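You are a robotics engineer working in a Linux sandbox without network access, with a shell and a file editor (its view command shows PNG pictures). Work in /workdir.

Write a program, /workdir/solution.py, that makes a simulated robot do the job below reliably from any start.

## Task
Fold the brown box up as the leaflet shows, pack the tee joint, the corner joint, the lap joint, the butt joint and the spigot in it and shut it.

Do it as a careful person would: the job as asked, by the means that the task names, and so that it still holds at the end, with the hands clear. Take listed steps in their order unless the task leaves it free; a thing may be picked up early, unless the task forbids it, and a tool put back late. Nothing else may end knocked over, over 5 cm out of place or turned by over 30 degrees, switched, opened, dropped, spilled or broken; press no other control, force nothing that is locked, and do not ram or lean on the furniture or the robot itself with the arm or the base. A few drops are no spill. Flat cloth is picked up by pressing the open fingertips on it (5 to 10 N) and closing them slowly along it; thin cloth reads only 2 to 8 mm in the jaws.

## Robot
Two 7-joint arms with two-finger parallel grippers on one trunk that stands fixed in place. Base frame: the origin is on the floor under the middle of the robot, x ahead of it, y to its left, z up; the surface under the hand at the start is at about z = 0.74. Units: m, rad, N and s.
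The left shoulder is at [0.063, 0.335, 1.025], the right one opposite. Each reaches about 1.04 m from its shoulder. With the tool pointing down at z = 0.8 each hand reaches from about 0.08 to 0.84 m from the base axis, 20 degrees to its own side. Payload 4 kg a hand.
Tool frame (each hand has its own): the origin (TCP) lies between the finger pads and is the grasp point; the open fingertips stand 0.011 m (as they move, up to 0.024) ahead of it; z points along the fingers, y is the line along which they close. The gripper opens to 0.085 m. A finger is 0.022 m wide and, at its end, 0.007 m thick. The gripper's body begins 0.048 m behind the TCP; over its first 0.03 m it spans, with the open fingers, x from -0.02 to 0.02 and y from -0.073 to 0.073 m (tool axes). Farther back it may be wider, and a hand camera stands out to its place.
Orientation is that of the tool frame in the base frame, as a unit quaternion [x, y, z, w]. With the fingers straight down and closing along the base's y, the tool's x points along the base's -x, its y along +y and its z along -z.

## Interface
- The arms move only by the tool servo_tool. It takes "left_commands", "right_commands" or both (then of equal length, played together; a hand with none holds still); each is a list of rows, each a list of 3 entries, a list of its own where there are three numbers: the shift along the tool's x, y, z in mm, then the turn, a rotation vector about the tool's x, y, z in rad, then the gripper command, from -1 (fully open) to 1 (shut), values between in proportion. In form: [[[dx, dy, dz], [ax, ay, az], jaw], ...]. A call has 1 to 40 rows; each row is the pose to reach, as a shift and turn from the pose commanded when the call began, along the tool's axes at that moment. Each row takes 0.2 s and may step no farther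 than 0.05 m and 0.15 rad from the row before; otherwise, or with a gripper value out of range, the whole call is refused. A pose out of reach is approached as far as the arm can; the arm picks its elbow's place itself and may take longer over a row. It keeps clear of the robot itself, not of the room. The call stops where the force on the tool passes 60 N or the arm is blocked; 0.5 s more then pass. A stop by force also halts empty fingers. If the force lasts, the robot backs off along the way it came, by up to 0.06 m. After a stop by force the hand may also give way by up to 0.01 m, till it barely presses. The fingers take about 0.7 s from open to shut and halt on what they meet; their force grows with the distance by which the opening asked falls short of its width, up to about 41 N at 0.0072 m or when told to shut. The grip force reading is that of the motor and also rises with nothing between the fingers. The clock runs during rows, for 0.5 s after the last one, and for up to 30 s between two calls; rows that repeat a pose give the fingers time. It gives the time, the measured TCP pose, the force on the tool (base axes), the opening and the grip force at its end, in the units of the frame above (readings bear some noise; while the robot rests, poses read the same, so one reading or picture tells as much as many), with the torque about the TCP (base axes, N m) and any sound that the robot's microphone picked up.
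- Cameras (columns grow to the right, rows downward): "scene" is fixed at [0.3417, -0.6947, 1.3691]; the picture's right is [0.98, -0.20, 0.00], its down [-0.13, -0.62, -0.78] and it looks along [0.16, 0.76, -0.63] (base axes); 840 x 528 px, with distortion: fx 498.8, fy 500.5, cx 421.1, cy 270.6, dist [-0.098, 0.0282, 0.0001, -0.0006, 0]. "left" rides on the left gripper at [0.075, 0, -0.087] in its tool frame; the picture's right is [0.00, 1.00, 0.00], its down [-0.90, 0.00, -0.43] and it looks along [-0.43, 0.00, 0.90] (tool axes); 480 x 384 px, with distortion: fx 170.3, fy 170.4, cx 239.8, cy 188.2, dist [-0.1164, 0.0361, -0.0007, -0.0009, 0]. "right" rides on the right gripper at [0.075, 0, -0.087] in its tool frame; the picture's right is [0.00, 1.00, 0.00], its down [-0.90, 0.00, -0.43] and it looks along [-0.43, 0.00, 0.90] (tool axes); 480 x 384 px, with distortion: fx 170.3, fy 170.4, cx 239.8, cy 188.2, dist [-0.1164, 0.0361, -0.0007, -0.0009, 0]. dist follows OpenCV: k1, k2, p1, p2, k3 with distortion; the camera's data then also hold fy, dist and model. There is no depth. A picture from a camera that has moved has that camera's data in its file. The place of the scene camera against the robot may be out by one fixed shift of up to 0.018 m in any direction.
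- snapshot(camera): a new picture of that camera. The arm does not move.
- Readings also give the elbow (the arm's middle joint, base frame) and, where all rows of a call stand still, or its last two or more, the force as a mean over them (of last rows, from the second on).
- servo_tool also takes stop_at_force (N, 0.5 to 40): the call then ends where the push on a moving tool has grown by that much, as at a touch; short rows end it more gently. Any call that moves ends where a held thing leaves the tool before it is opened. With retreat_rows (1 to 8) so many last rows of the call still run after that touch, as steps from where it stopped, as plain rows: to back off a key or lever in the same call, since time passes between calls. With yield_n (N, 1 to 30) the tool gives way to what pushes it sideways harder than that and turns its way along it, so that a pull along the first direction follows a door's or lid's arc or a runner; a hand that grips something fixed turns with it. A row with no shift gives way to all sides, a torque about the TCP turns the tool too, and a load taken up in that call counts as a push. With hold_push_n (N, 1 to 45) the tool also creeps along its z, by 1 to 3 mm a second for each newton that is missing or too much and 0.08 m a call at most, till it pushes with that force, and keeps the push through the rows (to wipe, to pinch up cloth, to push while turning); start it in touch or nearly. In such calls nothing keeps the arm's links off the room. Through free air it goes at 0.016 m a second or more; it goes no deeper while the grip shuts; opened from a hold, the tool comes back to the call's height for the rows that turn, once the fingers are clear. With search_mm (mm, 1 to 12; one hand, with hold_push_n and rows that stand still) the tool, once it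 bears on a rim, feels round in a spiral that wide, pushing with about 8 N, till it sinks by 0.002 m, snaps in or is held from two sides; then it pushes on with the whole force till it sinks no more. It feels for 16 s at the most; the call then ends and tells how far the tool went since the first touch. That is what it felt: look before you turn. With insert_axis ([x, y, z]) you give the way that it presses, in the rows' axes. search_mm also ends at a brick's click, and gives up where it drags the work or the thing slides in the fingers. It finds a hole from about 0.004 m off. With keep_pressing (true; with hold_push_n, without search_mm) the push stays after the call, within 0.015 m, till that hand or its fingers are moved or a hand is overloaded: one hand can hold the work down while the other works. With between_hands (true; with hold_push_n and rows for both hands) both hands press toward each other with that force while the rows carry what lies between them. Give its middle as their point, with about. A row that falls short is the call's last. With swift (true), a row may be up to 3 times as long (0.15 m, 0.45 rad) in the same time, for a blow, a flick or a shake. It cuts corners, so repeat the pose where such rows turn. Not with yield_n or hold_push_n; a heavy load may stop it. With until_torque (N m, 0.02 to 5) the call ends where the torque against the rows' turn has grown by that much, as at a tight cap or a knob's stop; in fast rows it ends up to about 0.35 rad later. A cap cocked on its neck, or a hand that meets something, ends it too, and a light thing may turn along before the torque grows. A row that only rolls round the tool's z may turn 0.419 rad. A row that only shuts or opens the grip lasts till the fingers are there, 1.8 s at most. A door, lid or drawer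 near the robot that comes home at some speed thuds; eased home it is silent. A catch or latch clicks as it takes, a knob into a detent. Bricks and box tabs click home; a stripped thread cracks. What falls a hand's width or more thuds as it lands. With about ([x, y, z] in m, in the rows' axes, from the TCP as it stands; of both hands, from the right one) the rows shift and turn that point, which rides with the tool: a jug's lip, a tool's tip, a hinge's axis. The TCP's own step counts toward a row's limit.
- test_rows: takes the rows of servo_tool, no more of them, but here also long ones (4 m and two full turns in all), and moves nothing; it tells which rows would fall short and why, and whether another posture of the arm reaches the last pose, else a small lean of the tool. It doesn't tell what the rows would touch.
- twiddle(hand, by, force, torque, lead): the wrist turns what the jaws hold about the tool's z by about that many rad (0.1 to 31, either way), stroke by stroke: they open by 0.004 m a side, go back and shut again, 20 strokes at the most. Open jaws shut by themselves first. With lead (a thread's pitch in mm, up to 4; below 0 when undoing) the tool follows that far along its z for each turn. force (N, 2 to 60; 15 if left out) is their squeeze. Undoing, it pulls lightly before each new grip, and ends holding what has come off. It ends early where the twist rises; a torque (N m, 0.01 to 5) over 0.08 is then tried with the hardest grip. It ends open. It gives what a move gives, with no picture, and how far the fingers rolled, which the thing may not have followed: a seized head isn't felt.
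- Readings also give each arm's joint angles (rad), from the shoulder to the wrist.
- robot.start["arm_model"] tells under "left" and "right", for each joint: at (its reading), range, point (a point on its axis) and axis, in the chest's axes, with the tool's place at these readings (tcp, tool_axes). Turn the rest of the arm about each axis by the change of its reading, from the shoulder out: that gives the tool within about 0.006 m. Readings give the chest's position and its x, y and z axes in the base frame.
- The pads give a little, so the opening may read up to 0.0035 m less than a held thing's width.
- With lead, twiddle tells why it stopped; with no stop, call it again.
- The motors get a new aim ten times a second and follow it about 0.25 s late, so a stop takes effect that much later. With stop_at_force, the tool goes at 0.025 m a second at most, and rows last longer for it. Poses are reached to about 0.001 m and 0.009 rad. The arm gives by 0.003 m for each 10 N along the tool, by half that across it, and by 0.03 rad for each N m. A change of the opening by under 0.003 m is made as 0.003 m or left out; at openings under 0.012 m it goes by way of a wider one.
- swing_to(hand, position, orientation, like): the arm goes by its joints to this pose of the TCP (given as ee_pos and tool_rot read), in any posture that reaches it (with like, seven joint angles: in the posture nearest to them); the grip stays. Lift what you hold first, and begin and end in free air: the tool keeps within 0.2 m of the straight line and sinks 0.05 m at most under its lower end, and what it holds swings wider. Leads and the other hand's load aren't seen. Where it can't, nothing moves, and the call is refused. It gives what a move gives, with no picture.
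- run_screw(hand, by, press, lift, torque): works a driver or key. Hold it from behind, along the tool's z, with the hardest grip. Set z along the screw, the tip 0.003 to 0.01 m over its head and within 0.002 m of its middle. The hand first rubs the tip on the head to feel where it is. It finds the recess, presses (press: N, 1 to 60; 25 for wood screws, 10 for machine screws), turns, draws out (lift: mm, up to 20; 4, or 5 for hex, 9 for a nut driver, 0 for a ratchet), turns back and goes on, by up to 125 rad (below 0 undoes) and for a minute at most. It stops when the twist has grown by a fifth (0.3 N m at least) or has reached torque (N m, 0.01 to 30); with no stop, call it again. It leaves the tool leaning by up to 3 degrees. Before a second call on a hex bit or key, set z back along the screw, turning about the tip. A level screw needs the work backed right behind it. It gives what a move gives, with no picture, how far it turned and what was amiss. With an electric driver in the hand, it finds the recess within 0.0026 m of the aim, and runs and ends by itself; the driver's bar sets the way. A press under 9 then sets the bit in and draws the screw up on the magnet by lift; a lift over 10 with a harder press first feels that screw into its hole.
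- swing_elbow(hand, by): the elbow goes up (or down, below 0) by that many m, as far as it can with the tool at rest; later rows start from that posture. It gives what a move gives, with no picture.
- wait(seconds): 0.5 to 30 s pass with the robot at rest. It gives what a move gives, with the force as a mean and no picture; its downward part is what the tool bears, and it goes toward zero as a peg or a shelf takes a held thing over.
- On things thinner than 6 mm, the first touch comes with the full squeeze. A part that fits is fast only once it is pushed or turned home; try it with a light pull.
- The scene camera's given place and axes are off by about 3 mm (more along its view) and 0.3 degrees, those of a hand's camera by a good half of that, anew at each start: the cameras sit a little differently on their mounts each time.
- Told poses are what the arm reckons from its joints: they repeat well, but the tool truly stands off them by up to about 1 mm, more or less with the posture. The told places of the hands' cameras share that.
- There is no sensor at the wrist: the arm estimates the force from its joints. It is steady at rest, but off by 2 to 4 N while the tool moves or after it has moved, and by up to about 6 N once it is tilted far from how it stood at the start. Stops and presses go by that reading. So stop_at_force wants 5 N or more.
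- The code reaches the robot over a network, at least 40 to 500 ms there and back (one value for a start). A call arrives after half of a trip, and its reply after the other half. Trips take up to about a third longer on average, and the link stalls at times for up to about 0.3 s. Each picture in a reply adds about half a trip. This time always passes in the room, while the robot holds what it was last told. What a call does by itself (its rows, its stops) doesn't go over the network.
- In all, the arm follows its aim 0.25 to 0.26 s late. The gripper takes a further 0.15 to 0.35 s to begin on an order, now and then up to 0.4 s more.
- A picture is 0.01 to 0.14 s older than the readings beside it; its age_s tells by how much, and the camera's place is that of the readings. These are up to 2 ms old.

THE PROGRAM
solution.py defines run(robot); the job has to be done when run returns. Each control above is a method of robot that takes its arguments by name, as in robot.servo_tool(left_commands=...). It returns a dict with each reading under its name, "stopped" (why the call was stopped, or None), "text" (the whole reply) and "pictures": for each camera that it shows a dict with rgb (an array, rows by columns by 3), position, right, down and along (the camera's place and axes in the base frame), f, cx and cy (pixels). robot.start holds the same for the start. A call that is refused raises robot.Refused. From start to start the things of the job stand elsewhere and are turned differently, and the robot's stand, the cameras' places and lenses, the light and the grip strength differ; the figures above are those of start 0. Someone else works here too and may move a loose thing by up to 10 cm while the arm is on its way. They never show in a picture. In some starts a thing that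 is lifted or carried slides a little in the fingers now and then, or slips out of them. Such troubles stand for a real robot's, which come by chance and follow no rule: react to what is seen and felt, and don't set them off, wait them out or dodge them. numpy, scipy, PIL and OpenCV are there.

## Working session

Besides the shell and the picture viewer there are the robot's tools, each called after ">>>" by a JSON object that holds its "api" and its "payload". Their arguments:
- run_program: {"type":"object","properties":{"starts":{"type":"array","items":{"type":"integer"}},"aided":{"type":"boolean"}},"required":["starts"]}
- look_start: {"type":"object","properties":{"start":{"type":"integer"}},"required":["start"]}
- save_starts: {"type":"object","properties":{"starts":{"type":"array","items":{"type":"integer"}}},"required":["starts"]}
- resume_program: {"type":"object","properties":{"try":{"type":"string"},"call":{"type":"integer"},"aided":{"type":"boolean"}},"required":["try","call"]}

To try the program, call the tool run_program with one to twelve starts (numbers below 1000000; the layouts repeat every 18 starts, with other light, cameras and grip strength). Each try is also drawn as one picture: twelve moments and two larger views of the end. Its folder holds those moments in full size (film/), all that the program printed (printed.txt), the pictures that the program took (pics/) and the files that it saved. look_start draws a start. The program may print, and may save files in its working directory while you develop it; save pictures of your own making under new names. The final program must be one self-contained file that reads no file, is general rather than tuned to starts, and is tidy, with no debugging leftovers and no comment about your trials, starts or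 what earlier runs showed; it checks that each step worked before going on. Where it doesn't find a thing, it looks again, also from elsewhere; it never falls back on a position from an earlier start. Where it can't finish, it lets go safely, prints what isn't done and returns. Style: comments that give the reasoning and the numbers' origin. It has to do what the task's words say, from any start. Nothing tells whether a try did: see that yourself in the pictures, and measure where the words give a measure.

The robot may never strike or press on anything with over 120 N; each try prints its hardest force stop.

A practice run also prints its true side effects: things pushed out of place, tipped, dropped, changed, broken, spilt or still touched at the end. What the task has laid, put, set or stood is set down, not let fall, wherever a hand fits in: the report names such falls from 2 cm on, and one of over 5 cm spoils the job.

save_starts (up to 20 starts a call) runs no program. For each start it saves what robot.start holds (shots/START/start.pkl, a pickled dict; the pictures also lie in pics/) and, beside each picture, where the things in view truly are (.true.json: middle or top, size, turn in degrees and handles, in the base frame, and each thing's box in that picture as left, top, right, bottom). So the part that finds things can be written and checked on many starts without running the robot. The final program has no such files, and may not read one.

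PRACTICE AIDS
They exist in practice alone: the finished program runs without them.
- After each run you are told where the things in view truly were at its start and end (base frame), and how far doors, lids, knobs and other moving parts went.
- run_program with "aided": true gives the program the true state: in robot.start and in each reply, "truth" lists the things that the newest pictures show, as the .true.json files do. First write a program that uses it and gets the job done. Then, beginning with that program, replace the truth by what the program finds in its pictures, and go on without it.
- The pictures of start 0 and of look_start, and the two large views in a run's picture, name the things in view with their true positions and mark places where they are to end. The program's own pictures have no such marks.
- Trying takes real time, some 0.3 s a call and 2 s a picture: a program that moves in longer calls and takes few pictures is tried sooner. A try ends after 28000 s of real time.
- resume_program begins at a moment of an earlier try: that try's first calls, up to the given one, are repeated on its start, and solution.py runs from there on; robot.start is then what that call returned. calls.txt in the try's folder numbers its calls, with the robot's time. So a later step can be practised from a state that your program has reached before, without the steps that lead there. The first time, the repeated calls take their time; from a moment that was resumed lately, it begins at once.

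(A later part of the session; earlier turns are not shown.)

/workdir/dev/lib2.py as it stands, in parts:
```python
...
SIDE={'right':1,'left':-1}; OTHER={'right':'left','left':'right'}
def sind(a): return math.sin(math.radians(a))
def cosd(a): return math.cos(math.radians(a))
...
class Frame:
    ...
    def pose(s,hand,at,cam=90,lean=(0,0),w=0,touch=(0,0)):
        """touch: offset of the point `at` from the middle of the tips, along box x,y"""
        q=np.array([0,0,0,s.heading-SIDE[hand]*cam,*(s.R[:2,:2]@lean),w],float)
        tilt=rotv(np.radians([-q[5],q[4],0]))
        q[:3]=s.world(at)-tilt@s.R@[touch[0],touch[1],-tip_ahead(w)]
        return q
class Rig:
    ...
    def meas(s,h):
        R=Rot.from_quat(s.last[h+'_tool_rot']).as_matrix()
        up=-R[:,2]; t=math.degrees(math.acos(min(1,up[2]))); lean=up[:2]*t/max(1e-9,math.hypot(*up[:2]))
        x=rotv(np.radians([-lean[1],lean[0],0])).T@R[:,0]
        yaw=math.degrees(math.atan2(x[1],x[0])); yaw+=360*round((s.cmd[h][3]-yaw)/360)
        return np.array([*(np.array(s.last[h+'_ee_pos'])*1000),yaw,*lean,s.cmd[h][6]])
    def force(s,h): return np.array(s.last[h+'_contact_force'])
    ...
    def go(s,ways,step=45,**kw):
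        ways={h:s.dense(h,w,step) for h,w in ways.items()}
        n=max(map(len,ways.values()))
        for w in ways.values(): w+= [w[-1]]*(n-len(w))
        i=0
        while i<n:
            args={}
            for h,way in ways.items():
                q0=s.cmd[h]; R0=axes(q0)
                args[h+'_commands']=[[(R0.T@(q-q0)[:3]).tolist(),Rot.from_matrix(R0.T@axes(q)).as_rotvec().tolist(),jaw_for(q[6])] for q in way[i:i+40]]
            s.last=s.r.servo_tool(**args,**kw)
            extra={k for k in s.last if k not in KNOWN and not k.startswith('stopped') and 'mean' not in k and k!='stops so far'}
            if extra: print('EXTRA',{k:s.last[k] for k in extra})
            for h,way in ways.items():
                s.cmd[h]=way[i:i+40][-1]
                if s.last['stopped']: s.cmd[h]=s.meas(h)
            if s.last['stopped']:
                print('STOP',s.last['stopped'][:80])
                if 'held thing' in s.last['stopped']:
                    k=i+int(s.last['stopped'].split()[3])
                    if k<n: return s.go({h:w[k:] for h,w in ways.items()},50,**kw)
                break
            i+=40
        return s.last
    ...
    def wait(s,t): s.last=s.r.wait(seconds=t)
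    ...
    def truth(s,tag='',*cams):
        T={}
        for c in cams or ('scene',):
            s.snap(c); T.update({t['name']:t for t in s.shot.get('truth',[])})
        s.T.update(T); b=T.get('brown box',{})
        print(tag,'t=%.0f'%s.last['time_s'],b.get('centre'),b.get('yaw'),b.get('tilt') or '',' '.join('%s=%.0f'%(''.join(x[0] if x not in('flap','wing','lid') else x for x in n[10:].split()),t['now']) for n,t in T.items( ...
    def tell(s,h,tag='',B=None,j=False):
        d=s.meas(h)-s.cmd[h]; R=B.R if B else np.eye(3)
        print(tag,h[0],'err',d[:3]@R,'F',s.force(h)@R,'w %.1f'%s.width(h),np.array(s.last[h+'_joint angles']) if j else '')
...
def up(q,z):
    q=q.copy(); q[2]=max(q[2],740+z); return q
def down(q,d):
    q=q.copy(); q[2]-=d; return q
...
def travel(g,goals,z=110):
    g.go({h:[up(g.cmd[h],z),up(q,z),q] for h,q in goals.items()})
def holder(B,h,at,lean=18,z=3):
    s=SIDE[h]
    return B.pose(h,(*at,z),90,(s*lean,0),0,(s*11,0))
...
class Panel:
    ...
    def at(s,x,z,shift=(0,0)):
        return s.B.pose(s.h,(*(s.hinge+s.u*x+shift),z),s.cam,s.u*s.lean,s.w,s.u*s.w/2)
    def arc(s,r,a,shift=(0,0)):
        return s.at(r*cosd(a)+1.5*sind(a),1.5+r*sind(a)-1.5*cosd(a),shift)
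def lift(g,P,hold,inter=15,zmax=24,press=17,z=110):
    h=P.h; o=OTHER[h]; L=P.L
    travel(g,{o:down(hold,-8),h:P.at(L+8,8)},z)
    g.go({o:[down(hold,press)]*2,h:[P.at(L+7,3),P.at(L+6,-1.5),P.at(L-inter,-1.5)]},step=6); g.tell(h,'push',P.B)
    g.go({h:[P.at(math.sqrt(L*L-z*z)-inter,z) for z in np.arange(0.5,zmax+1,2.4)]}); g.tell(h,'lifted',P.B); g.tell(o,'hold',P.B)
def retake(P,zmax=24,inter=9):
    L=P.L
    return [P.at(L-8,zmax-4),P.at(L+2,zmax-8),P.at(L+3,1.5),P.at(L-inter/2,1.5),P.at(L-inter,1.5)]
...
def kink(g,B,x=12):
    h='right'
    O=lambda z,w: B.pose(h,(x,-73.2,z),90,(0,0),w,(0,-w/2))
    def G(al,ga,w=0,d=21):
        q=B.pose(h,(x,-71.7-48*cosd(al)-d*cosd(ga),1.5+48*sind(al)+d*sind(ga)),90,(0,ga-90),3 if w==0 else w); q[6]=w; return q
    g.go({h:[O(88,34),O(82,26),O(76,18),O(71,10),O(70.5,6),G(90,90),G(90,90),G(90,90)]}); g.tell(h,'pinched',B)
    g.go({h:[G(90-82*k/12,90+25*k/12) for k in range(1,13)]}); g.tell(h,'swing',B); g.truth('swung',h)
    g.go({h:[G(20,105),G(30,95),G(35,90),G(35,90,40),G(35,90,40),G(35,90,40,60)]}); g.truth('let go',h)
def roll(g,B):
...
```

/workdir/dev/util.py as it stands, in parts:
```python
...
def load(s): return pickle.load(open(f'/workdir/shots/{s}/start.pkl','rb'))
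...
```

View /workdir/start0/pics/000_scene.png

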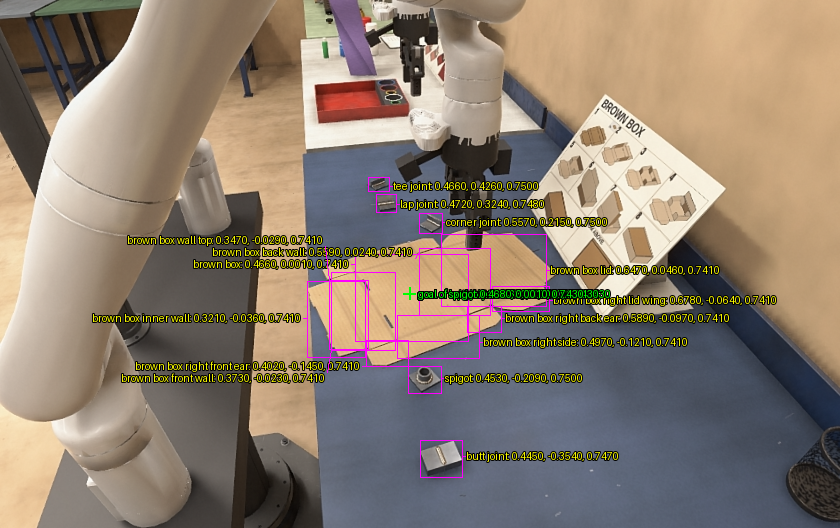

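```bash
cd /workdir; cat dev/e9.py; ls -la dev; cat runs/022_start0/printed.txt; ls runs/022_start0/pics | head -50
```

```text
def run(robot):
    g=Rig(robot); B=Frame(449.5,0,0)
    h='right'; s=1; o='left'
    P=Panel(B,h,(s*101.6,0),(s,0),48,0)
    lift(g,P,holder(B,o,(-s*50,0)))
    top=158
    g.go({h:retake(P)+[P.arc(39,a) for a in range(7,50,7)]+[P.arc(39,a) for a in range(60,top,13)]+[P.arc(39,top)]}); g.tell(h,top,B)
    for k,dw in enumerate((15,15,30,30)):
        t0=time.time(); g.wait(dw); g.tell(h,'%.0f'%(time.time()-t0),B)
        g.go({h:[P.arc(40,a) for a in range(top-20,59,-20)]+[P.arc(42,60)]*3})
        g.truth('rest',h)
        if k==3: break
        g.go({h:[P.arc(39,a) for a in range(80,top,20)]+[P.arc(39,top)]})
    g.wait(30); g.truth('later',h)
total 84
drwxr-xr-x 2 agent agent  4096 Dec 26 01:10 .
drwxr-xr-x 7 agent agent  4096 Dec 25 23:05 ..
-rw-r--r-- 1 agent agent  1411 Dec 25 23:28 e1.py
-rw-r--r-- 1 agent agent  1536 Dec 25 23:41 e2.py
-rw-r--r-- 1 agent agent  1480 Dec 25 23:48 e3.py
-rw-r--r-- 1 agent agent  1786 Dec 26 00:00 e4.py
-rw-r--r-- 1 agent agent   776 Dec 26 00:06 e5.py
-rw-r--r-- 1 agent agent   954 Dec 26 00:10 e6.py
-rw-r--r-- 1 agent agent  1010 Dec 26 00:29 e7.py
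-rw-r--r-- 1 agent agent   197 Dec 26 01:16 e8.py
-rw-r--r-- 1 agent agent   655 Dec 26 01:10 e9.py
-rw-r--r-- 1 agent agent   967 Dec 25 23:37 handview.py
-rw-r--r-- 1 agent agent  2910 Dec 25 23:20 lib0.py
-rw-r--r-- 1 agent agent  5019 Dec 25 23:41 lib1.py
-rw-r--r-- 1 agent agent 10599 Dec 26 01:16 lib2.py
-rw-r--r-- 1 agent agent   602 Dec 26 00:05 orthoall.py
-rw-r--r-- 1 agent agent   895 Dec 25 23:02 poses.json
-rw-r--r-- 1 agent agent  1058 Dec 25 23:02 util.py
push r err [12.1  0.5  0.6] F [17.8  1.1  6.8] w 42.3 
lifted r err [10.6  0.3  0.8] F [16.6  1.6  6.7] w 42.0 
hold l err [-0.2 -1.7 16.2] F [-5.3 -8.1 37.3] w 0.0 
162 r err [ 3.4 -0.   8.5] F [ 6.7 -3.  20. ] w 41.1 
rest t=80 [0.449, 0.0, 0.741] -90.0  rs=92 rbe=-33 rfe=-33
push l err [-12.3  -0.7   1.4] F [-19.2  -1.4   8.1] w 42.3 
lifted l err [-11.3  -0.7   0.5] F [-18.6  -1.9   4.7] w 42.0 
hold r err [ 0.3  0.1 15.4] F [ 6.5 -7.1 31. ] w 0.0 
162 l err [-4.  -1.   8.6] F [-10.3  -4.7  21.1] w 41.7 
rest t=108 [0.45, 0.0, 0.741] -90.0  rs=92 ls=93 lfe=-34 lbe=-34 rbe=-33 rfe=-33
ear l err [-0.  -1.2 -0.1] F [ 3.3 -0.8 -1. ] w 0.0 
ear l err [ 0.1 -2.1 -0.6] F [ 3.9 -0.4  0.9] w 0.0 
ear r err [-0.1 -1.1 -0.4] F [-0.2  1.1  0. ] w 0.0 
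ear r err [-0.1 -1.  -0.8] F [-2.8  0.9  0.2] w 0.0 
ears t=146 [0.451, 0.0, 0.742] -90.0  ls=92 rs=92 rfe=89 rbe=92 lbe=89 lfe=89
push r err [-0.  -8.3 -0.1] F [ -1.1 -11.5   4. ] w 41.1 
lifted r err [-0.4 -0.7  0.2] F [-1.1  1.1  0.4] w 39.9 
hold l err [ 0.1 -0.  15.1] F [-4.3 -7.  30.5] w 0.0 
up r err [-0.2 -1.3  0.3] F [-0.8  0.1 -0.5] w 39.9 
pinched r err [-0.2 -0.8  0.2] F [0.9 1.6 1.7] w 0.0 
swing r err [-0.2 -1.5  0.6] F [-0.8  3.1 -0.4] w 0.0 
swung t=165 [0.452, 0.0, 0.741] -90.0  lbe=89 rfe=89 ls=92 lfe=89 rbe=92 rs=92
let go t=169 [0.452, 0.0, 0.741] -90.0  lbe=89 ls=92 rbe=92 lfe=89 rfe=89 rs=92
horiz r err [ 0.2  0.1 -0.1] F [0.6 0.9 0.9] w 0.0 
horiz t=174 [0.452, 0.0, 0.741] -90.0  rfe=89 lbe=89 rs=92 ls=92 rbe=92 lfe=89
straddle l err [-0.6 -0.2 -0.6] F [ 1.2 -1.4  0.7] w 84.9 
straddle t=177 [0.452, -0.001, 0.741] -90.0  lfe=89 ls=92 rfe=89 rs=92 lbe=89 rbe=92
down r err [ 0.2 -1.1 -0.5] F [-1.5  2.5 -0.9] w 0.0 
back l err [-0.8 -0.7 -0.7] F [ 1.2 -1.9  0.2] w 84.9 
down t=180 [0.452, -0.001, 0.741] -90.0  rfe=89 lfe=89 ls=92 rs=92 lbe=89 rbe=92
14 l err [-0.8 -0.4 -0.3] F [-0.5  0.5  1.1] w 14.1 
14 t=183 [0.452, -0.001, 0.741] -90.0  lfe=89 rfe=89 rs=92 ls=92 rbe=92 lbe=89
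shut l err [-0.5 -0.8 -0.3] F [-0.8 -0.4  1. ] w 3.3 
shut t=185 [0.45, 0.0, 0.742] -89.0  lfe=89 rfe=88 rs=92 ls=92 rbe=92 lbe=89
top r err [ 0.2 -0.6  6. ] F [ 1.8 -1.8 15. ] w 0.0 
top t=189 [0.45, 0.0, 0.741] -89.0  lfe=89 rfe=88 ls=92 rs=92 lbe=89 rbe=92
free t=190 [0.45, 0.0, 0.741] -89.0  lfe=89 ls=92 rfe=88 rs=92 lbe=89 rbe=92
042_right.json
042_right.png
052_left.json
052_left.png
073_left.json
073_left.png
074_right.json
074_right.png
083_right.json
083_right.png
086_right.json
086_right.png
089_right.json
089_right.png
091_left.json
091_left.png
094_left.json
094_left.png
095_right.json
095_right.png
097_left.json
097_left.png
099_left.json
099_left.png
101_left.json
101_left.png
104_left.json
104_left.png
```

```bash
cd /workdir/dev; cat > e10.py <<'EOF'
def run(robot):
    g=Rig(robot); B=Frame(451,0,0)
    h='right'; x=10
    P=Panel(B,h,(x,-71.7),(0,-1),99.5,90)
    lift(g,P,holder(B,'left',(-20,35))+np.r_[B.R@[0,-5,0],0,0,0,0],inter=15,zmax=45,press=17,z=80)
    if abs((g.meas(h)-g.cmd[h])[0])<4: print('slipped'); return
    g.go({h:[P.at(90,40),P.at(103,30),P.at(104,4),P.at(93,4)]+[P.arc(92,a) for a in range(6,91,7)]}); g.tell(h,'up',B)
    g.truth('up',h)
    kink(g,B)
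    roll(g,B)
EOF
cat lib2.py e10.py > ../solution.py
```

```text
(no output)
```

>>> {"api": "resume_program", "payload": {"try": "022_start0", "call": 54, "aided": true}}

```text
start 0: the program ran to its end; ended at 190 s after 27 calls; force stops 0; side effects: none; picture: runs/023_start0/film.png
truly, at the start (base frame, m): brown box middle [0.466, 0.001, 0.741], turned -76.0 degrees; tee joint middle [0.466, 0.426, 0.75], turned 27.0 degrees; brown box inside top [0.468, 0.001, 0.743], turned -76.0 degrees; corner joint middle [0.557, 0.215, 0.75], turned -56.0 degrees; lap joint middle [0.472, 0.324, 0.748], turned 4.0 degrees; butt joint middle [0.445, -0.354, 0.747], turned -83.0 degrees; spigot middle [0.453, -0.209, 0.75], turned -157.0 degrees; brown box right side middle [0.497, -0.121, 0.741], turned to 0.0 degrees (shut 90.0, open 0.0); brown box right back ear middle [0.589, -0.097, 0.741], turned to 0.0 degrees (shut 90.0, open 0.0); brown box right front ear middle [0.402, -0.145, 0.741], turned to -0.0 degrees (shut 90.0, open 0.0); brown box back wall middle [0.559, 0.024, 0.741], turned to -0.0 degrees (shut 90.0, open 0.0); brown box right lid wing middle [0.678, -0.064, 0.741], turned to 0.0 degrees (shut 90.0, open 0.0); brown box front wall middle [0.373, -0.023, 0.741], turned to -0.0 degrees (shut 90.0, open 0.0); brown box wall top middle [0.347, -0.029, 0.741], turned to -0.0 degrees (shut 90.0, open 0.0); brown box lid middle [0.647, 0.046, 0.741], turned to -0.0 degrees (shut 90.0, open 0.0); brown box inner wall middle [0.321, -0.036, 0.741], turned to -0.0 degrees (shut 90.0, open 0.0)
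truly, at the end (base frame, m): brown box middle [0.453, 0.0, 0.742], turned -89.0 degrees; brown box inside top [0.455, 0.0, 0.743], turned -89.0 degrees; corner joint middle [0.6, 0.33, 0.75], turned -56.0 degrees; lap joint middle [0.472, 0.324, 0.748], turned 4.0 degrees; butt joint middle [0.445, -0.354, 0.747], turned -83.0 degrees; spigot middle [0.56, -0.33, 0.75], turned -157.0 degrees; brown box left front ear middle [0.382, 0.07, 0.765], turned to 88.6 degrees (shut 90.0, open 0.0); brown box right front ear middle [0.385, -0.074, 0.766], turned to 86.4 degrees (shut 90.0, open 0.0); brown box left side middle [0.45, 0.101, 0.766], turned to 91.5 degrees (shut 90.0, open 0.0); brown box right side middle [0.456, -0.102, 0.766], turned to 89.7 degrees (shut 90.0, open 0.0); brown box front wall middle [0.357, -0.002, 0.742], turned to 0.2 degrees (shut 90.0, open 0.0); brown box wall top middle [0.33, -0.003, 0.742], turned to 1.1 degrees (shut 90.0, open 0.0); brown box inner wall middle [0.303, -0.004, 0.742], turned to -0.6 degrees (shut 90.0, open 0.0); brown box left back ear middle [0.52, 0.076, 0.765], turned to 88.8 degrees (shut 90.0, open 0.0); brown box right back ear middle [0.522, -0.073, 0.766], turned to 92.0 degrees (shut 90.0, open 0.0); brown box back wall middle [0.549, 0.002, 0.742], turned to -0.1 degrees (shut 90.0, open 0.0)
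truly, parts that move: brown box right side turns from 90 (shut) to 0 (open) degrees: 0 at the start, -0.1 to 155.5 on the way, 89.7 at the end; brown box right back ear turns from 90 (shut) to 0 (open) degrees: 0 at the start, -61.4 to 172 on the way, 92 at the end; brown box right front ear turns from 90 (shut) to 0 (open) degrees: -0 at the start, -61.5 to 172 on the way, 86.4 at the end; brown box back wall turns from 90 (shut) to 0 (open) degrees: -0 at the start, -0.3 to 0.2 on the way, -0.1 at the end; brown box right lid wing turns from 90 (shut) to 0 (open) degrees: 0 at the start, 0 to 0 on the way, 0 at the end; brown box front wall turns from 90 (shut) to 0 (open) degrees: -0 at the start, -0 to 13.4 on the way, 0.2 at the end; brown box wall top turns from 90 (shut) to 0 (open) degrees: -0 at the start, -0 to 16 on the way, 1.1 at the end; brown box lid turns from 90 (shut) to 0 (open) degrees: -0 at the start, -0.1 to -0 on the way, 0 at the end
push r err [ -0.6 -13.9  -0.2] F [ -2.5 -21.5   3.4] w 42.3 
lifted r err [ 1.3 -5.4  0.8] F [ 1.6 -7.5  3.5] w 41.1 
hold l err [ 1.3  3.  16.4] F [-3.5 -5.5 29.7] w 0.0 
up r err [-0.4 -0.8  0.7] F [-1.3  1.2  0. ] w 39.9 
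up t=159 [0.456, -0.001, 0.741] -89.0  lbe=89 ls=92 rbe=92 lfe=89 rfe=88 rs=92 wt=1
pinched r err [-0.2 -0.7  1.2] F [-0.3  1.1  0.1] w 0.0 
swing r err [-0.5 -0.4  1.5] F [-0.6  1.8 -1.6] w 0.0 
swung t=165 [0.456, -0.001, 0.741] -89.0  wt=1 lbe=89 rfe=88 ls=92 lfe=89 rbe=92 rs=92
let go t=168 [0.456, -0.001, 0.741] -89.0  lbe=89 ls=92 rbe=92 wt=1 lfe=89 rfe=88 rs=92
horiz r err [-0.1  0.1  1.1] F [0.8 0.9 0.3] w 0.0 
horiz t=172 [0.456, -0.001, 0.741] -89.0  rfe=88 lbe=89 rs=92 ls=92 rbe=92 lfe=89 wt=1
straddle l err [ 0.3 -0.6 -0.3] F [-0.8 -1.7 -0.4] w 84.9 
straddle t=176 [0.456, -0.001, 0.741] -89.0  lfe=89 ls=92 rfe=88 rs=92 lbe=89 wt=1 rbe=92
down r err [-0.4 -0.1  0.9] F [-1.3  2.3  0.9] w 0.0 
back l err [-0.1 -0.5 -0.3] F [-0.8 -1.  -0.2] w 84.9 
down t=178 [0.456, -0.001, 0.741] -89.0  rfe=88 lfe=89 ls=92 rs=92 wt=1 lbe=89 rbe=92
14 l err [-0.1 -0.5 -0.1] F [-0.9  0.8 -0.4] w 14.1 
14 t=182 [0.456, -0.001, 0.741] -89.0  lfe=89 rfe=88 rs=92 ls=92 wt=1 rbe=92 lbe=89
shut l err [-0.4 -0.6 -0.3] F [-1.5  0.2  0.7] w 3.3 
shut t=183 [0.453, 0.0, 0.742] -89.0  lfe=89 rfe=88 rs=92 ls=92 wt=1 rbe=92 lbe=89
top r err [ 0.1 -0.3  5.8] F [ 1.8 -1.7 12.6] w 0.0 
top t=187 [0.453, 0.0, 0.742] -89.0  lfe=89 rfe=88 ls=92 wt=1 rs=92 lbe=89 rbe=92
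free t=188 [0.453, 0.0, 0.742] -89.0  lfe=89 ls=92 wt=1 rfe=86 rs=90 lbe=89 rbe=92
```

```bash
cd /workdir/dev; cat > e10.py <<'EOF'
def front_up(g,B,x=10):
    h='right'; o='left'
    P=Panel(B,h,(x,-71.7),(0,-1),99.5,90); L=99.5
    hold=holder(B,o,(-20,35))
    travel(g,{o:down(hold,-8),h:P.at(L+8,8)},80)
    g.go({o:[hold,down(hold,17)+np.r_[B.R@[0,-7,0],0,0,0,0]],h:[P.at(L+7,3),P.at(L+6,-1.5),P.at(L-12,-1.5)]},step=6); g.tell(h,'push',B); g.tell(o,'hold',B)
    g.go({h:[P.at(math.sqrt(L*L-z*z)-12-0.12*z,z) for z in [0.5,3,5.5,8,11,14,17,20,24,28,32,36,40,44,48,52,56,60]]}); g.tell(h,'lifted',B); g.tell(o,'hold',B)
    g.truth('lifted',h)
    if np.linalg.norm((g.meas(h)-g.cmd[h])[:2])<4: print('slipped'); return
    g.go({h:[P.at(78,52),P.at(92,44),P.at(104,30),P.at(104,4)]}); g.truth('rest',h)
    g.go({h:[P.at(93,4)]+[P.arc(90,a) for a in range(6,91,7)]}); g.tell(h,'up',B)
    g.truth('up',h)
    return True
def run(robot):
    g=Rig(robot); B=Frame(451,0,0)
    if not front_up(g,B): return
    kink(g,B)
    roll(g,B)
EOF
cat lib2.py e10.py > ../solution.py
```

```text
(no output)
```

>>> {"api": "resume_program", "payload": {"try": "022_start0", "call": 54, "aided": true}}

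```text
start 0: the program ran to its end; ended at 155 s after 4 calls; force stops 0; side effects: sample box is still touched; picture: runs/024_start0/film.png
truly, at the start (base frame, m): brown box middle [0.466, 0.001, 0.741], turned -76.0 degrees; tee joint middle [0.466, 0.426, 0.75], turned 27.0 degrees; brown box inside top [0.468, 0.001, 0.743], turned -76.0 degrees; corner joint middle [0.557, 0.215, 0.75], turned -56.0 degrees; lap joint middle [0.472, 0.324, 0.748], turned 4.0 degrees; butt joint middle [0.445, -0.354, 0.747], turned -83.0 degrees; spigot middle [0.453, -0.209, 0.75], turned -157.0 degrees; brown box right side middle [0.497, -0.121, 0.741], turned to 0.0 degrees (shut 90.0, open 0.0); brown box right back ear middle [0.589, -0.097, 0.741], turned to 0.0 degrees (shut 90.0, open 0.0); brown box right front ear middle [0.402, -0.145, 0.741], turned to -0.0 degrees (shut 90.0, open 0.0); brown box back wall middle [0.559, 0.024, 0.741], turned to -0.0 degrees (shut 90.0, open 0.0); brown box right lid wing middle [0.678, -0.064, 0.741], turned to 0.0 degrees (shut 90.0, open 0.0); brown box front wall middle [0.373, -0.023, 0.741], turned to -0.0 degrees (shut 90.0, open 0.0); brown box wall top middle [0.347, -0.029, 0.741], turned to -0.0 degrees (shut 90.0, open 0.0); brown box lid middle [0.647, 0.046, 0.741], turned to -0.0 degrees (shut 90.0, open 0.0); brown box inner wall middle [0.321, -0.036, 0.741], turned to -0.0 degrees (shut 90.0, open 0.0)
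truly, at the end (base frame, m): brown box middle [0.452, 0.0, 0.741], turned -89.0 degrees; tee joint middle [0.466, 0.426, 0.75], turned 27.0 degrees; brown box inside top [0.453, 0.0, 0.743], turned -89.0 degrees; corner joint middle [0.6, 0.33, 0.75], turned -56.0 degrees; lap joint middle [0.472, 0.324, 0.748], turned 4.0 degrees; butt joint middle [0.445, -0.354, 0.747], turned -83.0 degrees; spigot middle [0.56, -0.33, 0.75], turned -157.0 degrees; brown box left back ear middle [0.52, 0.074, 0.764], turned to 89.0 degrees (shut 90.0, open 0.0); brown box back wall middle [0.547, 0.001, 0.741], turned to 0.1 degrees (shut 90.0, open 0.0); brown box wall top middle [0.329, -0.001, 0.742], turned to 10.9 degrees (shut 90.0, open 0.0); brown box inner wall middle [0.302, -0.002, 0.747], turned to -1.5 degrees (shut 90.0, open 0.0); brown box front wall middle [0.356, -0.001, 0.742], turned to 0.2 degrees (shut 90.0, open 0.0); brown box left side middle [0.451, 0.101, 0.766], turned to 91.9 degrees (shut 90.0, open 0.0); brown box right back ear middle [0.52, -0.073, 0.764], turned to 92.2 degrees (shut 90.0, open 0.0); brown box right front ear middle [0.384, -0.072, 0.765], turned to 88.6 degrees (shut 90.0, open 0.0); brown box left front ear middle [0.382, 0.071, 0.765], turned to 89.0 degrees (shut 90.0, open 0.0)
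truly, parts that move: brown box right side turns from 90 (shut) to 0 (open) degrees: 0 at the start, 0 to 91.9 on the way, 91.9 at the end; brown box right back ear turns from 90 (shut) to 0 (open) degrees: 0 at the start, 0 to 92.2 on the way, 92.2 at the end; brown box right front ear turns from 90 (shut) to 0 (open) degrees: -0 at the start, -0 to 88.6 on the way, 88.6 at the end; brown box back wall turns from 90 (shut) to 0 (open) degrees: -0 at the start, -0 to 0.1 on the way, 0.1 at the end; brown box right lid wing turns from 90 (shut) to 0 (open) degrees: 0 at the start, 0 to 0 on the way, 0 at the end; brown box front wall turns from 90 (shut) to 0 (open) degrees: -0 at the start, -0 to 0.2 on the way, 0.2 at the end; brown box wall top turns from 90 (shut) to 0 (open) degrees: -0 at the start, -0 to 10.9 on the way, 10.9 at the end; brown box lid turns from 90 (shut) to 0 (open) degrees: -0 at the start, -0 to -0 on the way, -0 at the end
push r err [ -0.1 -11.    0.4] F [ -1.2 -16.7   5.8] w 42.0 
hold l err [-0.   6.5 16.3] F [-1.8  0.6 27.3] w 0.0 
lifted r err [-0.1 -0.3  0.8] F [-0.2  2.   0.6] w 39.9 
hold l err [ 0.2  7.  16.3] F [-1.5  0.6 27. ] w 0.0 
lifted t=155 [0.452, 0.0, 0.741] -89.0  lbe=89 wt=11 iw=-2 ls=92 rbe=92 rfe=89 lfe=89 rs=92
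slipped
```

```bash
cd /workdir; cat runs/018_start0/printed.txt | cut -c1-170; echo; cat runs/019_start0/printed.txt | cut -c1-170; echo; cat runs/020_start0/printed.txt | cut -c1-170
```

```text
push r err [12.2 -0.2  0.7] F [18.7  1.1  5. ] w 42.3 
lifted r err [10.8 -0.4  0.6] F [16.   1.4  6.7] w 42.0 
hold l err [-0.3 -0.6 16.3] F [-5.4 -8.9 36. ] w 0.0 
152 r err [ 2.2 -0.9  4.3] F [ 5.3 -1.1  8.4] w 40.8 
rest t=73 [0.449, 0.0, 0.741] -90.0  rs=83 rbe=-7 rfe=-7
push l err [-12.2  -0.3   1.3] F [-19.   -0.4   6.9] w 42.3 
lifted l err [-11.6  -0.3   0.7] F [-16.4  -1.2   5. ] w 42.0 
hold r err [ 0.2 -0.2 15.4] F [ 4.6 -6.8 33.7] w 0.0 
152 l err [-3.5 -0.8  4.2] F [-7.2 -1.8 11.9] w 40.8 
rest t=101 [0.45, 0.0, 0.741] -90.0  rs=83 ls=86 rbe=-7 rfe=-7 lfe=-9 lbe=-9
ear l err [ 0.1 -1.5 -0.4] F [ 1.8  0.7 -0.5] w 0.0 
bent t=108 [0.45, 0.0, 0.741] -90.0  lfe=172 ls=82 rs=83 rbe=-7 rfe=-7 lbe=-9
ear l err [-0.4 -1.4 -0.8] F [ 2.6 -0.2  0.8] w 0.0 
bent t=115 [0.45, 0.0, 0.741] -90.0  lbe=172 ls=80 rs=83 lfe=90 rbe=-7 rfe=-7
ear r err [ 0.2 -0.4 -0.9] F [-2.3  0.3 -0.3] w 0.0 
bent t=124 [0.45, 0.0, 0.741] -90.0  rfe=171 rs=79 ls=80 lfe=90 lbe=90 rbe=-7
ear r err [ 0.4 -0.8 -0.9] F [-1.2  1.2  2. ] w 0.0 
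bent t=132 [0.45, 0.0, 0.741] -90.0  rbe=172 rs=79 ls=80 lfe=90 lbe=90 rfe=89
ears t=133 [0.45, 0.0, 0.741] -90.0  rbe=93 ls=80 lfe=90 lbe=90 rs=78 rfe=89
push r err [ 0.3 -8.4 -0.3] F [ -1.1 -10.7   2.2] w 41.7 
lifted r err [ 1.4 -4.7 -1. ] F [ 1.5 -3.6  1.8] w 40.8 
hold l err [-0.1  1.2 13.5] F [-3.6 -5.1 26.5] w 0.0 
up r err [ 0.3 -0.  -0. ] F [-0.9  0.3  0.2] w 39.9 
up t=148 [0.453, -0.001, 0.741] -89.0  iw=7 lbe=90 wt=7 ls=80 fw=80 rfe=89 rbe=92 lfe=90 rs=78
rest t=149 [0.453, -0.001, 0.741] -89.0  iw=1 lbe=90 wt=1 ls=80 fw=38 rbe=92 lfe=90 rfe=89 rs=78
90 r err [ 0.7 -1.3  0. ] F [-1.4 -0.6 -1.1] w 51.6 
90 t=153 [0.453, -0.001, 0.741] -89.0  iw=4 lbe=90 wt=5 ls=80 fw=83 rfe=89 rbe=92 lfe=90 rs=78
45 r err [ 0.1 -0.7  2. ] F [-1.4 -1.1  5.5] w 52.5 
45 t=155 [0.453, -0.001, 0.741] -89.0  iw=11 wt=14 lbe=90 fw=94 rfe=112 ls=79 lfe=119 rbe=92 rs=77
horiz r err [-1.   1.7  5.5] F [ 0.   1.3 12.8] w 55.5 
horiz t=158 [0.453, -0.001, 0.741] -89.0  wt=32 iw=13 fw=94 rfe=105 lbe=90 ls=74 rbe=92 lfe=103 rs=76
down r err [-1.2  2.4 13.7] F [ 2.2 -1.3 26.9] w 41.1 
down t=160 [0.453, -0.001, 0.741] -89.0  wt=53 iw=14 fw=88 rfe=101 lbe=90 ls=76 rs=78 rbe=92 lfe=103
14 r err [-1.2  1.8  9.9] F [ 2.4 -1.  21.5] w 42.9 
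14 t=162 [0.453, -0.001, 0.741] -89.0  wt=67 iw=14 fw=77 rfe=92 lbe=90 ls=78 rbe=92 lfe=94 rs=80
shut r err [-1.1 -0.1  8.8] F [ 0.9 -2.2 18.4] w 42.9 
shut t=164 [0.453, -0.001, 0.741] -89.0  wt=72 iw=14 fw=73 rfe=90 lbe=90 ls=79 rbe=92 lfe=92 rs=80
STOP stopped in row 6 (right hand): the held thing left the tool; the commanded pose 
free t=167 [0.453, -0.001, 0.741] -89.0  lbe=90 iw=2 ls=80 wt=39 rfe=89 rbe=92 fw=51 lfe=90 rs=80

45 r err [-0.8 -0.6  0.9] F [ 0.3 -2.6  3.7] w 0.0 
45 t=154 [0.453, -0.001, 0.741] -89.0  iw=13 lbe=90 wt=17 rfe=147 fw=100 ls=72 rs=76 lfe=136 rbe=92
EXTRA {'stops so far': '1, the hardest at 66 N'}
STOP stopped in row 6 (right hand): the force on the tool passed its limit at 66 N (t
horiz r err [0. 0. 0.] F [ 0.4 -1.8  4.7] w 0.0 
horiz t=156 [0.459, -0.001, 0.741] -88.0  iw=8 wt=14 lbe=90 rfe=142 fw=104 ls=69 lfe=142 rs=69 rbe=92
EXTRA {'stops so far': '2, the hardest at 68 N'}
STOP stopped in row 6 (right hand): the force on the tool passed its limit at 68 N (t
down r err [0. 0. 0.] F [ 2.5 -2.1  1.3] w 0.0 
down t=158 [0.464, -0.002, 0.741] -87.0  iw=4 wt=10 rfe=140 lbe=90 fw=106 ls=64 lfe=140 rs=64 rbe=92
EXTRA {'stops so far': '2, the hardest at 68 N'}
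straddle l err [2.2 6.5 9.6] F [ 1.5 -4.5 21.7] w 53.1 
straddle t=161 [0.465, 0.06, 0.741] -43.0  iw=4 lfe=97 wt=8 fw=64 ls=92 rfe=89 lbe=89 rs=67 rbe=91
EXTRA {'stops so far': '2, the hardest at 68 N'}
14 l err [-0.   7.3  0. ] F [-0.2  1.2  0.5] w 13.5 
14 t=164 [0.463, 0.058, 0.742] -43.0  lfe=86 iw=2 wt=6 fw=68 ls=84 rfe=89 lbe=89 rs=67 rbe=91
EXTRA {'stops so far': '2, the hardest at 68 N'}
shut l err [-0.3  8.1  0.3] F [-0.3  0.7  1.4] w 0.0 
shut t=166 [0.463, 0.058, 0.741] -43.0  lfe=86 iw=2 wt=6 fw=68 ls=84 rfe=89 lbe=89 rs=67 rbe=91
EXTRA {'stops so far': '2, the hardest at 68 N'}
free t=168 [0.471, 0.05, 0.746] -37.0 3 iw=2 wt=8 lfe=85 fw=71 rfe=88 ls=80 lbe=89 rs=67 bw=2 rbe=91 llidwing=1

pinched r err [-0.2 -0.8 -0.9] F [-1.7 -0.8  2.3] w 2.7 
pinched t=150 [0.453, -0.001, 0.741] -89.0  wt=1 lbe=90 fw=89 rfe=90 ls=80 rbe=92 lfe=90 rs=78
swing r err [-0.3  1.2  1.1] F [0.7 2.3 2.6] w 2.7 
swung t=152 [0.453, -0.001, 0.741] -89.0  iw=15 wt=14 lbe=90 fw=68 rfe=89 ls=80 rbe=92 lfe=90 rs=78
swing r err [-0.2 -2.9  2.3] F [ 1.8 -1.8  6.9] w 2.7 
swung t=153 [0.453, -0.001, 0.741] -89.0  iw=51 wt=14 fw=42 lbe=90 rfe=89 ls=80 rbe=92 lfe=90 rs=78
swing r err [-0.3 -7.4  1.5] F [ 0.5 -6.8  7.4] w 3.3 
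swung t=155 [0.453, -0.001, 0.741] -89.0  iw=89 wt=12 fw=15 lbe=90 rfe=89 ls=80 lfe=90 rbe=92 rs=78
let go t=160 [0.453, -0.001, 0.741] -89.0  iw=49 lbe=90 wt=1 ls=80 fw=38 rbe=92 rfe=89 lfe=90 rs=78
45 r err [ 0.4 -0.4 -0.7] F [-0.2 -2.   2. ] w 0.0 
45 t=164 [0.453, -0.001, 0.741] -89.0  iw=57 lbe=90 rfe=89 wt=3 fw=81 ls=80 rbe=92 rs=78 lfe=90
horiz r err [-0.1 -0.8  2. ] F [-1.8 -2.1  6.9] w 0.0 
horiz t=166 [0.453, -0.001, 0.741] -89.0  iw=82 rfe=92 lbe=90 wt=8 fw=91 rs=78 ls=80 rbe=92 lfe=93
down r err [-1.4  1.2 13.3] F [ 1.3 -5.8 28.2] w 0.0 
down t=168 [0.453, -0.001, 0.741] -89.0  iw=92 rfe=92 lbe=90 wt=9 rs=79 fw=91 ls=80 rbe=92 lfe=94
straddle l err [  0.5   1.  -10.8] F [0.1 3.8 6.4] w 59.1 
straddle t=170 [0.433, -0.002, 0.741] -89.0  lfe=90 iw=108 wt=11 fw=90 rs=82 rfe=90 ls=82 rbe=92 lbe=90
14 l err [ 0.5 -3.6 -5.1] F [-1.6 -6.4 19.8] w 55.2 
14 t=173 [0.433, -0.002, 0.741] -89.0  lfe=90 iw=116 wt=13 fw=90 rs=83 rfe=90 ls=84 rbe=92 lbe=90
shut l err [ 0.7 -5.1 -5.4] F [-3.6 -8.9 22. ] w 47.7 
shut t=176 [0.433, -0.002, 0.741] -89.0  lfe=90 iw=120 wt=25 fw=90 rs=85 rfe=90 ls=85 rbe=92 lbe=90
free t=180 [0.441, 0.003, 0.798] -89.0 18 lfe=90 iw=116 fw=89 wt=36 ls=87 rfe=90 rs=87 rbe=92 lbe=89
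```

```bash
cd /workdir; python3 - <<'EOF'
import json
t=json.load(open('shots/0/pics/000_scene.true.json'))
for x in t['things']:
    print({k:v for k,v in x.items() if k!='box'})
EOF
```

```text
{'name': 'brown box', 'centre': [0.466, 0.001, 0.741], 'size': [0.203, 0.143, 0.003], 'yaw': -76.0, 'tilt': 0, 'foot_top_z': [0.74, 0.743]}
{'name': 'tee joint', 'centre': [0.466, 0.426, 0.75], 'size': [0.04, 0.04, 0.02], 'yaw': 27.0, 'tilt': 0, 'foot_top_z': [0.74, 0.76]}
{'name': 'brown box inside', 'top': [0.468, 0.001, 0.743], 'size': [0.176, 0.106], 'yaw': -76.0}
{'name': 'corner joint', 'centre': [0.557, 0.215, 0.75], 'size': [0.04, 0.032, 0.02], 'yaw': -56.0, 'tilt': 0, 'foot_top_z': [0.74, 0.76]}
{'name': 'lap joint', 'centre': [0.472, 0.324, 0.748], 'size': [0.04, 0.048, 0.016], 'yaw': 4.0, 'tilt': 0, 'foot_top_z': [0.74, 0.756]}
{'name': 'butt joint', 'centre': [0.445, -0.354, 0.747], 'size': [0.032, 0.05, 0.015], 'yaw': -83.0, 'tilt': 0, 'foot_top_z': [0.74, 0.755]}
{'name': 'spigot', 'centre': [0.453, -0.209, 0.75], 'size': [0.038, 0.038, 0.02], 'yaw': -157.0, 'tilt': 0, 'foot_top_z': [0.74, 0.76]}
{'name': 'brown box right side', 'centre': [0.497, -0.121, 0.741], 'moves': 'turns', 'axis': [-0.97, -0.25, 0.0], 'pivot': [0.491, -0.098, 0.741], 'now': 0.0, 'shut_open': [90.0, 0.0]}
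{'name': 'brown box right back ear', 'centre': [0.589, -0.097, 0.741], 'handles': [[0.608, -0.088, 0.741]], 'moves': 'turns', 'axis': [0.25, -0.97, 0.0], 'pivot': [0.563, -0.105, 0.741], 'now': 0.0, 'shut_open': [90.0, 0.0]}
{'name': 'brown box right front ear', 'centre': [0.402, -0.145, 0.741], 'handles': [[0.379, -0.146, 0.741]], 'moves': 'turns', 'axis': [-0.25, 0.97, 0.0], 'pivot': [0.431, -0.138, 0.741], 'now': -0.0, 'shut_open': [90.0, 0.0]}
{'name': 'brown box back wall', 'centre': [0.559, 0.024, 0.741], 'moves': 'turns', 'axis': [0.25, -0.97, 0.0], 'pivot': [0.535, 0.018, 0.741], 'now': -0.0, 'shut_open': [90.0, 0.0]}
{'name': 'brown box right lid wing', 'centre': [0.678, -0.064, 0.741], 'handles': [[0.692, -0.075, 0.741]], 'moves': 'turns', 'axis': [-0.97, -0.25, 0.0], 'pivot': [0.67, -0.048, 0.741], 'now': 0.0, 'shut_open': [90.0, 0.0]}
{'name': 'brown box front wall', 'centre': [0.373, -0.023, 0.741], 'moves': 'turns', 'axis': [-0.25, 0.97, 0.0], 'pivot': [0.397, -0.017, 0.741], 'now': -0.0, 'shut_open': [90.0, 0.0]}
{'name': 'brown box wall top', 'centre': [0.347, -0.029, 0.741], 'moves': 'turns', 'axis': [-0.25, 0.97, 0.0], 'pivot': [0.35, -0.029, 0.741], 'now': -0.0, 'shut_open': [90.0, 0.0]}
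{'name': 'brown box lid', 'centre': [0.647, 0.046, 0.741], 'moves': 'turns', 'axis': [0.25, -0.97, 0.0], 'pivot': [0.582, 0.03, 0.741], 'now': -0.0, 'shut_open': [90.0, 0.0]}
{'name': 'brown box inner wall', 'centre': [0.321, -0.036, 0.741], 'handles': [[0.305, -0.04, 0.741]], 'moves': 'turns', 'axis': [-0.25, 0.97, 0.0], 'pivot': [0.343, -0.03, 0.741], 'now': -0.0, 'shut_open': [90.0, 0.0]}
```

```bash
cd /workdir/dev; python3 - <<'EOF'
s=open('lib2.py').read()
s=s.replace("""            if extra: print('EXTRA',{k:s.last[k] for k in extra})
""","""            if extra: print('EXTRA',{k:s.last[k] for k in extra})
            for line in s.last['text'].splitlines():
                if any(k in line for k in ('sound','click','hear','thud')): print('TEXT',line[:200])
""")
s=s.replace("g.go({o:[down(hold,press)]*2,","g.go({o:[hold,down(hold,press)+np.r_[P.B.R@[0,-5,0],0,0,0,0]],")
open('lib2.py','w').write(s)
EOF
cat > e10.py <<'EOF'
def bear(g,B,h,hold,press=14):
    g.go({h:[hold,down(hold,press)+np.r_[B.R@[0,-0.3*press,0],0,0,0,0]]},step=6)
def inner(g,B,x=10,top=168):
    h='right'; o='left'
    P=Panel(B,h,(x,-119.8),(0,-1),51.4,90)
    lift(g,P,holder(B,o,(-55,-96)),zmax=28,z=75)
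    if np.linalg.norm((g.meas(h)-g.cmd[h])[:2])<5: print('slipped'); return
    R=retake(P,28)
    g.go({h:R[:3]})
    hold=holder(B,o,(-20,35))
    travel(g,{o:down(hold,-8)},75); bear(g,B,o,hold); g.truth('gap',h)
    g.go({h:R[3:]+[P.arc(42,a) for a in range(7,50,7)]+[P.arc(42,a) for a in range(60,top,13)]+[P.arc(42,top)]}); g.tell(h,top,B); g.truth('top',h)
    g.wait(8)
    g.go({h:[P.arc(43,a) for a in range(top-20,79,-20)]+[P.arc(44,70)]})
    g.truth('rest',h)
    return True
def front(g,B,x=10):
    h='right'
    def G(al,ga,w=0,d=21):
        wt=al+0.65*(ga-al)
        q=B.pose(h,(x,-71.7-48*cosd(al)-6.6*cosd(wt)-d*cosd(ga),1.5+48*sind(al)+6.6*sind(wt)+d*sind(ga)),90,(0,ga-90),3 if w==0 else w); q[6]=w; return q
    g.go({h:[G(0,95,40),G(0,95,40),G(0,95),G(0,95),G(0,95),G(0,95),G(0,95)]}); g.tell(h,'pinched',B)
    g.go({h:[G(85*k/14,95+25*k/14) for k in range(1,15)]}); g.tell(h,'raised',B); g.truth('raised',h)
    g.go({h:[G(60,120),G(45,120),G(45,120,40),G(45,120,40),G(45,120,40),G(45,120,40,70)]}); g.truth('let go',h)
def run(robot):
    g=Rig(robot); B=Frame(451,0,0)
    if not inner(g,B): return
    front(g,B)
EOF
cat lib2.py e10.py > ../solution.py
```

```text
(no output)
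```

>>> {"api": "resume_program", "payload": {"try": "022_start0", "call": 54, "aided": true}}

```text
start 0: the program ran to its end; ended at 181 s after 17 calls; force stops 0; side effects: sample box is still touched; picture: runs/025_start0/film.png
truly, at the start (base frame, m): brown box middle [0.466, 0.001, 0.741], turned -76.0 degrees; tee joint middle [0.466, 0.426, 0.75], turned 27.0 degrees; brown box inside top [0.468, 0.001, 0.743], turned -76.0 degrees; corner joint middle [0.557, 0.215, 0.75], turned -56.0 degrees; lap joint middle [0.472, 0.324, 0.748], turned 4.0 degrees; butt joint middle [0.445, -0.354, 0.747], turned -83.0 degrees; spigot middle [0.453, -0.209, 0.75], turned -157.0 degrees; brown box right side middle [0.497, -0.121, 0.741], turned to 0.0 degrees (shut 90.0, open 0.0); brown box right back ear middle [0.589, -0.097, 0.741], turned to 0.0 degrees (shut 90.0, open 0.0); brown box right front ear middle [0.402, -0.145, 0.741], turned to -0.0 degrees (shut 90.0, open 0.0); brown box back wall middle [0.559, 0.024, 0.741], turned to -0.0 degrees (shut 90.0, open 0.0); brown box right lid wing middle [0.678, -0.064, 0.741], turned to 0.0 degrees (shut 90.0, open 0.0); brown box front wall middle [0.373, -0.023, 0.741], turned to -0.0 degrees (shut 90.0, open 0.0); brown box wall top middle [0.347, -0.029, 0.741], turned to -0.0 degrees (shut 90.0, open 0.0); brown box lid middle [0.647, 0.046, 0.741], turned to -0.0 degrees (shut 90.0, open 0.0); brown box inner wall middle [0.321, -0.036, 0.741], turned to -0.0 degrees (shut 90.0, open 0.0)
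truly, at the end (base frame, m): brown box middle [0.455, 0.003, 0.741], turned -88.0 degrees; tee joint middle [0.466, 0.426, 0.75], turned 27.0 degrees; brown box inside top [0.456, 0.003, 0.743], turned -88.0 degrees; corner joint middle [0.6, 0.33, 0.75], turned -56.0 degrees; butt joint middle [0.445, -0.354, 0.747], turned -83.0 degrees; spigot middle [0.56, -0.33, 0.75], turned -157.0 degrees; brown box back wall middle [0.55, 0.006, 0.741], turned to 0.1 degrees (shut 90.0, open 0.0); brown box left back ear middle [0.521, 0.079, 0.765], turned to 89.0 degrees (shut 90.0, open 0.0); brown box inner wall middle [0.351, -0.001, 0.795], turned to 2.0 degrees (shut 90.0, open 0.0); brown box right back ear middle [0.524, -0.069, 0.765], turned to 92.1 degrees (shut 90.0, open 0.0); brown box left side middle [0.451, 0.104, 0.766], turned to 91.7 degrees (shut 90.0, open 0.0); brown box wall top middle [0.343, -0.001, 0.77], turned to 73.7 degrees (shut 90.0, open 0.0); brown box front wall middle [0.362, 0.0, 0.754], turned to 31.1 degrees (shut 90.0, open 0.0); brown box right front ear middle [0.388, -0.071, 0.765], turned to 88.7 degrees (shut 90.0, open 0.0); brown box right side middle [0.458, -0.098, 0.766], turned to 91.8 degrees (shut 90.0, open 0.0); brown box left front ear middle [0.383, 0.072, 0.765], turned to 89.0 degrees (shut 90.0, open 0.0)
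truly, parts that move: brown box right side turns from 90 (shut) to 0 (open) degrees: 0 at the start, 0 to 91.9 on the way, 91.8 at the end; brown box right back ear turns from 90 (shut) to 0 (open) degrees: 0 at the start, 0 to 92.2 on the way, 92.1 at the end; brown box right front ear turns from 90 (shut) to 0 (open) degrees: -0 at the start, -0 to 97 on the way, 88.7 at the end; brown box back wall turns from 90 (shut) to 0 (open) degrees: -0 at the start, -0.6 to 2.8 on the way, 0.1 at the end; brown box right lid wing turns from 90 (shut) to 0 (open) degrees: 0 at the start, 0 to 0 on the way, 0 at the end; brown box front wall turns from 90 (shut) to 0 (open) degrees: -0 at the start, -0 to 66.6 on the way, 31.1 at the end; brown box wall top turns from 90 (shut) to 0 (open) degrees: -0 at the start, -0 to 153.9 on the way, 73.7 at the end; brown box lid turns from 90 (shut) to 0 (open) degrees: -0 at the start, -0 to 0.2 on the way, -0 at the end
push r err [ -0.  -14.2  -1.1] F [ -3.1 -22.    4.2] w 42.9 
lifted r err [ 3.2 -9.7 -0.5] F [  5.  -12.5   5.3] w 41.7 
hold l err [-0.   6.1 16.7] F [-3.  -1.8 37.6] w 0.0 
gap t=158 [0.454, 0.003, 0.741] -88.0  wt=4 lbe=89 rbe=92 ls=92 rfe=88 rs=92 lfe=87
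168 r err [-0.5 -1.5  1.9] F [ 1.2 -1.   5.5] w 40.5 
top t=162 [0.455, 0.003, 0.741] -88.0  iw=10 wt=153 rfe=97 lbe=89 lfe=97 rbe=92 ls=92 rs=92
rest t=173 [0.455, 0.003, 0.741] -88.0  iw=3 wt=92 lbe=89 fw=1 rbe=92 ls=92 rfe=89 lfe=89 rs=92
pinched r err [0.7 5.3 0.8] F [ 1.4  8.7 -2.8] w 3.6 
raised r err [-1.9 -9.8  2.4] F [ -0.4 -15.4   1.5] w 3.3 
raised t=179 [0.455, 0.003, 0.745] -88.0 3 wt=50 fw=67 bw=3 lbe=89 rfe=89 rbe=92 ls=92 lfe=89 rs=92
let go t=181 [0.455, 0.003, 0.741] -88.0  lbe=89 iw=2 rbe=92 ls=92 wt=74 fw=31 rfe=89 rs=92 lfe=89
```

```bash
cd /workdir/dev; python3 - <<'EOF'
s=open('lib2.py').read()
s=s.replace("g.go({o:[hold,down(hold,press)+np.r_[P.B.R@[0,-5,0],0,0,0,0]],","g.go({o:[hold,pressed(o,hold,press,P.B.R[:2,:2]@P.u*4)],")
s=s.replace("def lift(","""def pressed(h,q,depth,bias=0):
    away=q[:2]-[63,-SIDE[h]*335]; q=down(q,depth); q[:2]+=bias-0.4*depth*away/np.linalg.norm(away); return q
def lift(""")
open('lib2.py','w').write(s)
EOF
cat > e10.py <<'EOF'
def bear(g,B,h,hold,press=14):
    g.go({h:[hold,pressed(h,hold,press)]},step=6)
def inner(g,B,x=22,top=125):
    h='right'; o='left'
    P=Panel(B,h,(x,-119.8),(0,-1),51.4,90)
    lift(g,P,holder(B,o,(-15,-92),22),inter=13,zmax=32,press=19,z=75)
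    if np.linalg.norm((g.meas(h)-g.cmd[h])[:2])<5: print('slipped'); return
    R=retake(P,32)
    g.go({h:R[:3]})
    hold=holder(B,o,(-40,8))
    travel(g,{o:down(hold,-8)},75); bear(g,B,o,hold,17); g.truth('gap',h)
    g.go({h:R[3:]+[P.arc(42,a) for a in range(7,50,7)]+[P.arc(42,a) for a in range(60,top,13)]+[P.arc(42,top),P.arc(42,90)]}); g.tell(h,top,B); g.truth('top',h)
    return True
def front(g,B,x=22):
    h='right'
    def G(al,ga,w=0,d=28):
        q=B.pose(h,(x,-71.7-48*cosd(al)-d*cosd(ga),1.5+48*sind(al)+d*sind(ga)),90,(0,ga-90),3 if w==0 else w); q[6]=w; return q
    O=lambda z,w: B.pose(h,(x,-121.3,z),90,(0,0),w,(0,-w/2))
    g.go({h:[O(38,34),O(34,26),O(32,18),O(30,10),O(30,6),G(0,90),G(0,90),G(0,90)]}); g.tell(h,'pinched',B)
    g.go({h:[G(85*k/14,90+28*k/14) for k in range(1,15)]}); g.tell(h,'raised',B); g.truth('raised',h)
    g.go({h:[G(60,118),G(42,115),G(42,115,40),G(42,115,40),G(42,115,40),G(42,115,40,70)]}); g.truth('let go',h)
def roll(g,B):
    h='right'; o='left'
    Q=lambda y,z,l=0: B.pose(h,(52,y,z),90,(6,l))
    g.go({h:[Q(-135,100),Q(-135,25)]})
    g.go({h:[Q(-112,26),Q(-95,36),Q(-80,40),Q(-77,52),Q(-66,58),Q(-50,55),Q(-38,50),Q(-34,46)]},step=10); g.tell(h,'horiz',B); g.truth('horiz',h)
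    if g.force(h)[2]>35 or g.last['stopped']: return
    def S(yp,z,w): return B.pose(o,(-56,yp,z),90,(0,0),w,(0,-w/2))
    g.go({o:[up(holder(B,o,(-40,8)),95),S(-96,72,85),S(-96,50,85),S(-96,20,85),S(-80,20,85),S(-73.5,20,85)]},step=25); g.tell(o,'straddle',B); g.truth('straddle',o)
def run(robot):
    g=Rig(robot); B=Frame(451,0,0)
    if not inner(g,B): return
    front(g,B); roll(g,B)
EOF
cat lib2.py e10.py > ../solution.py
```

```text
(no output)
```

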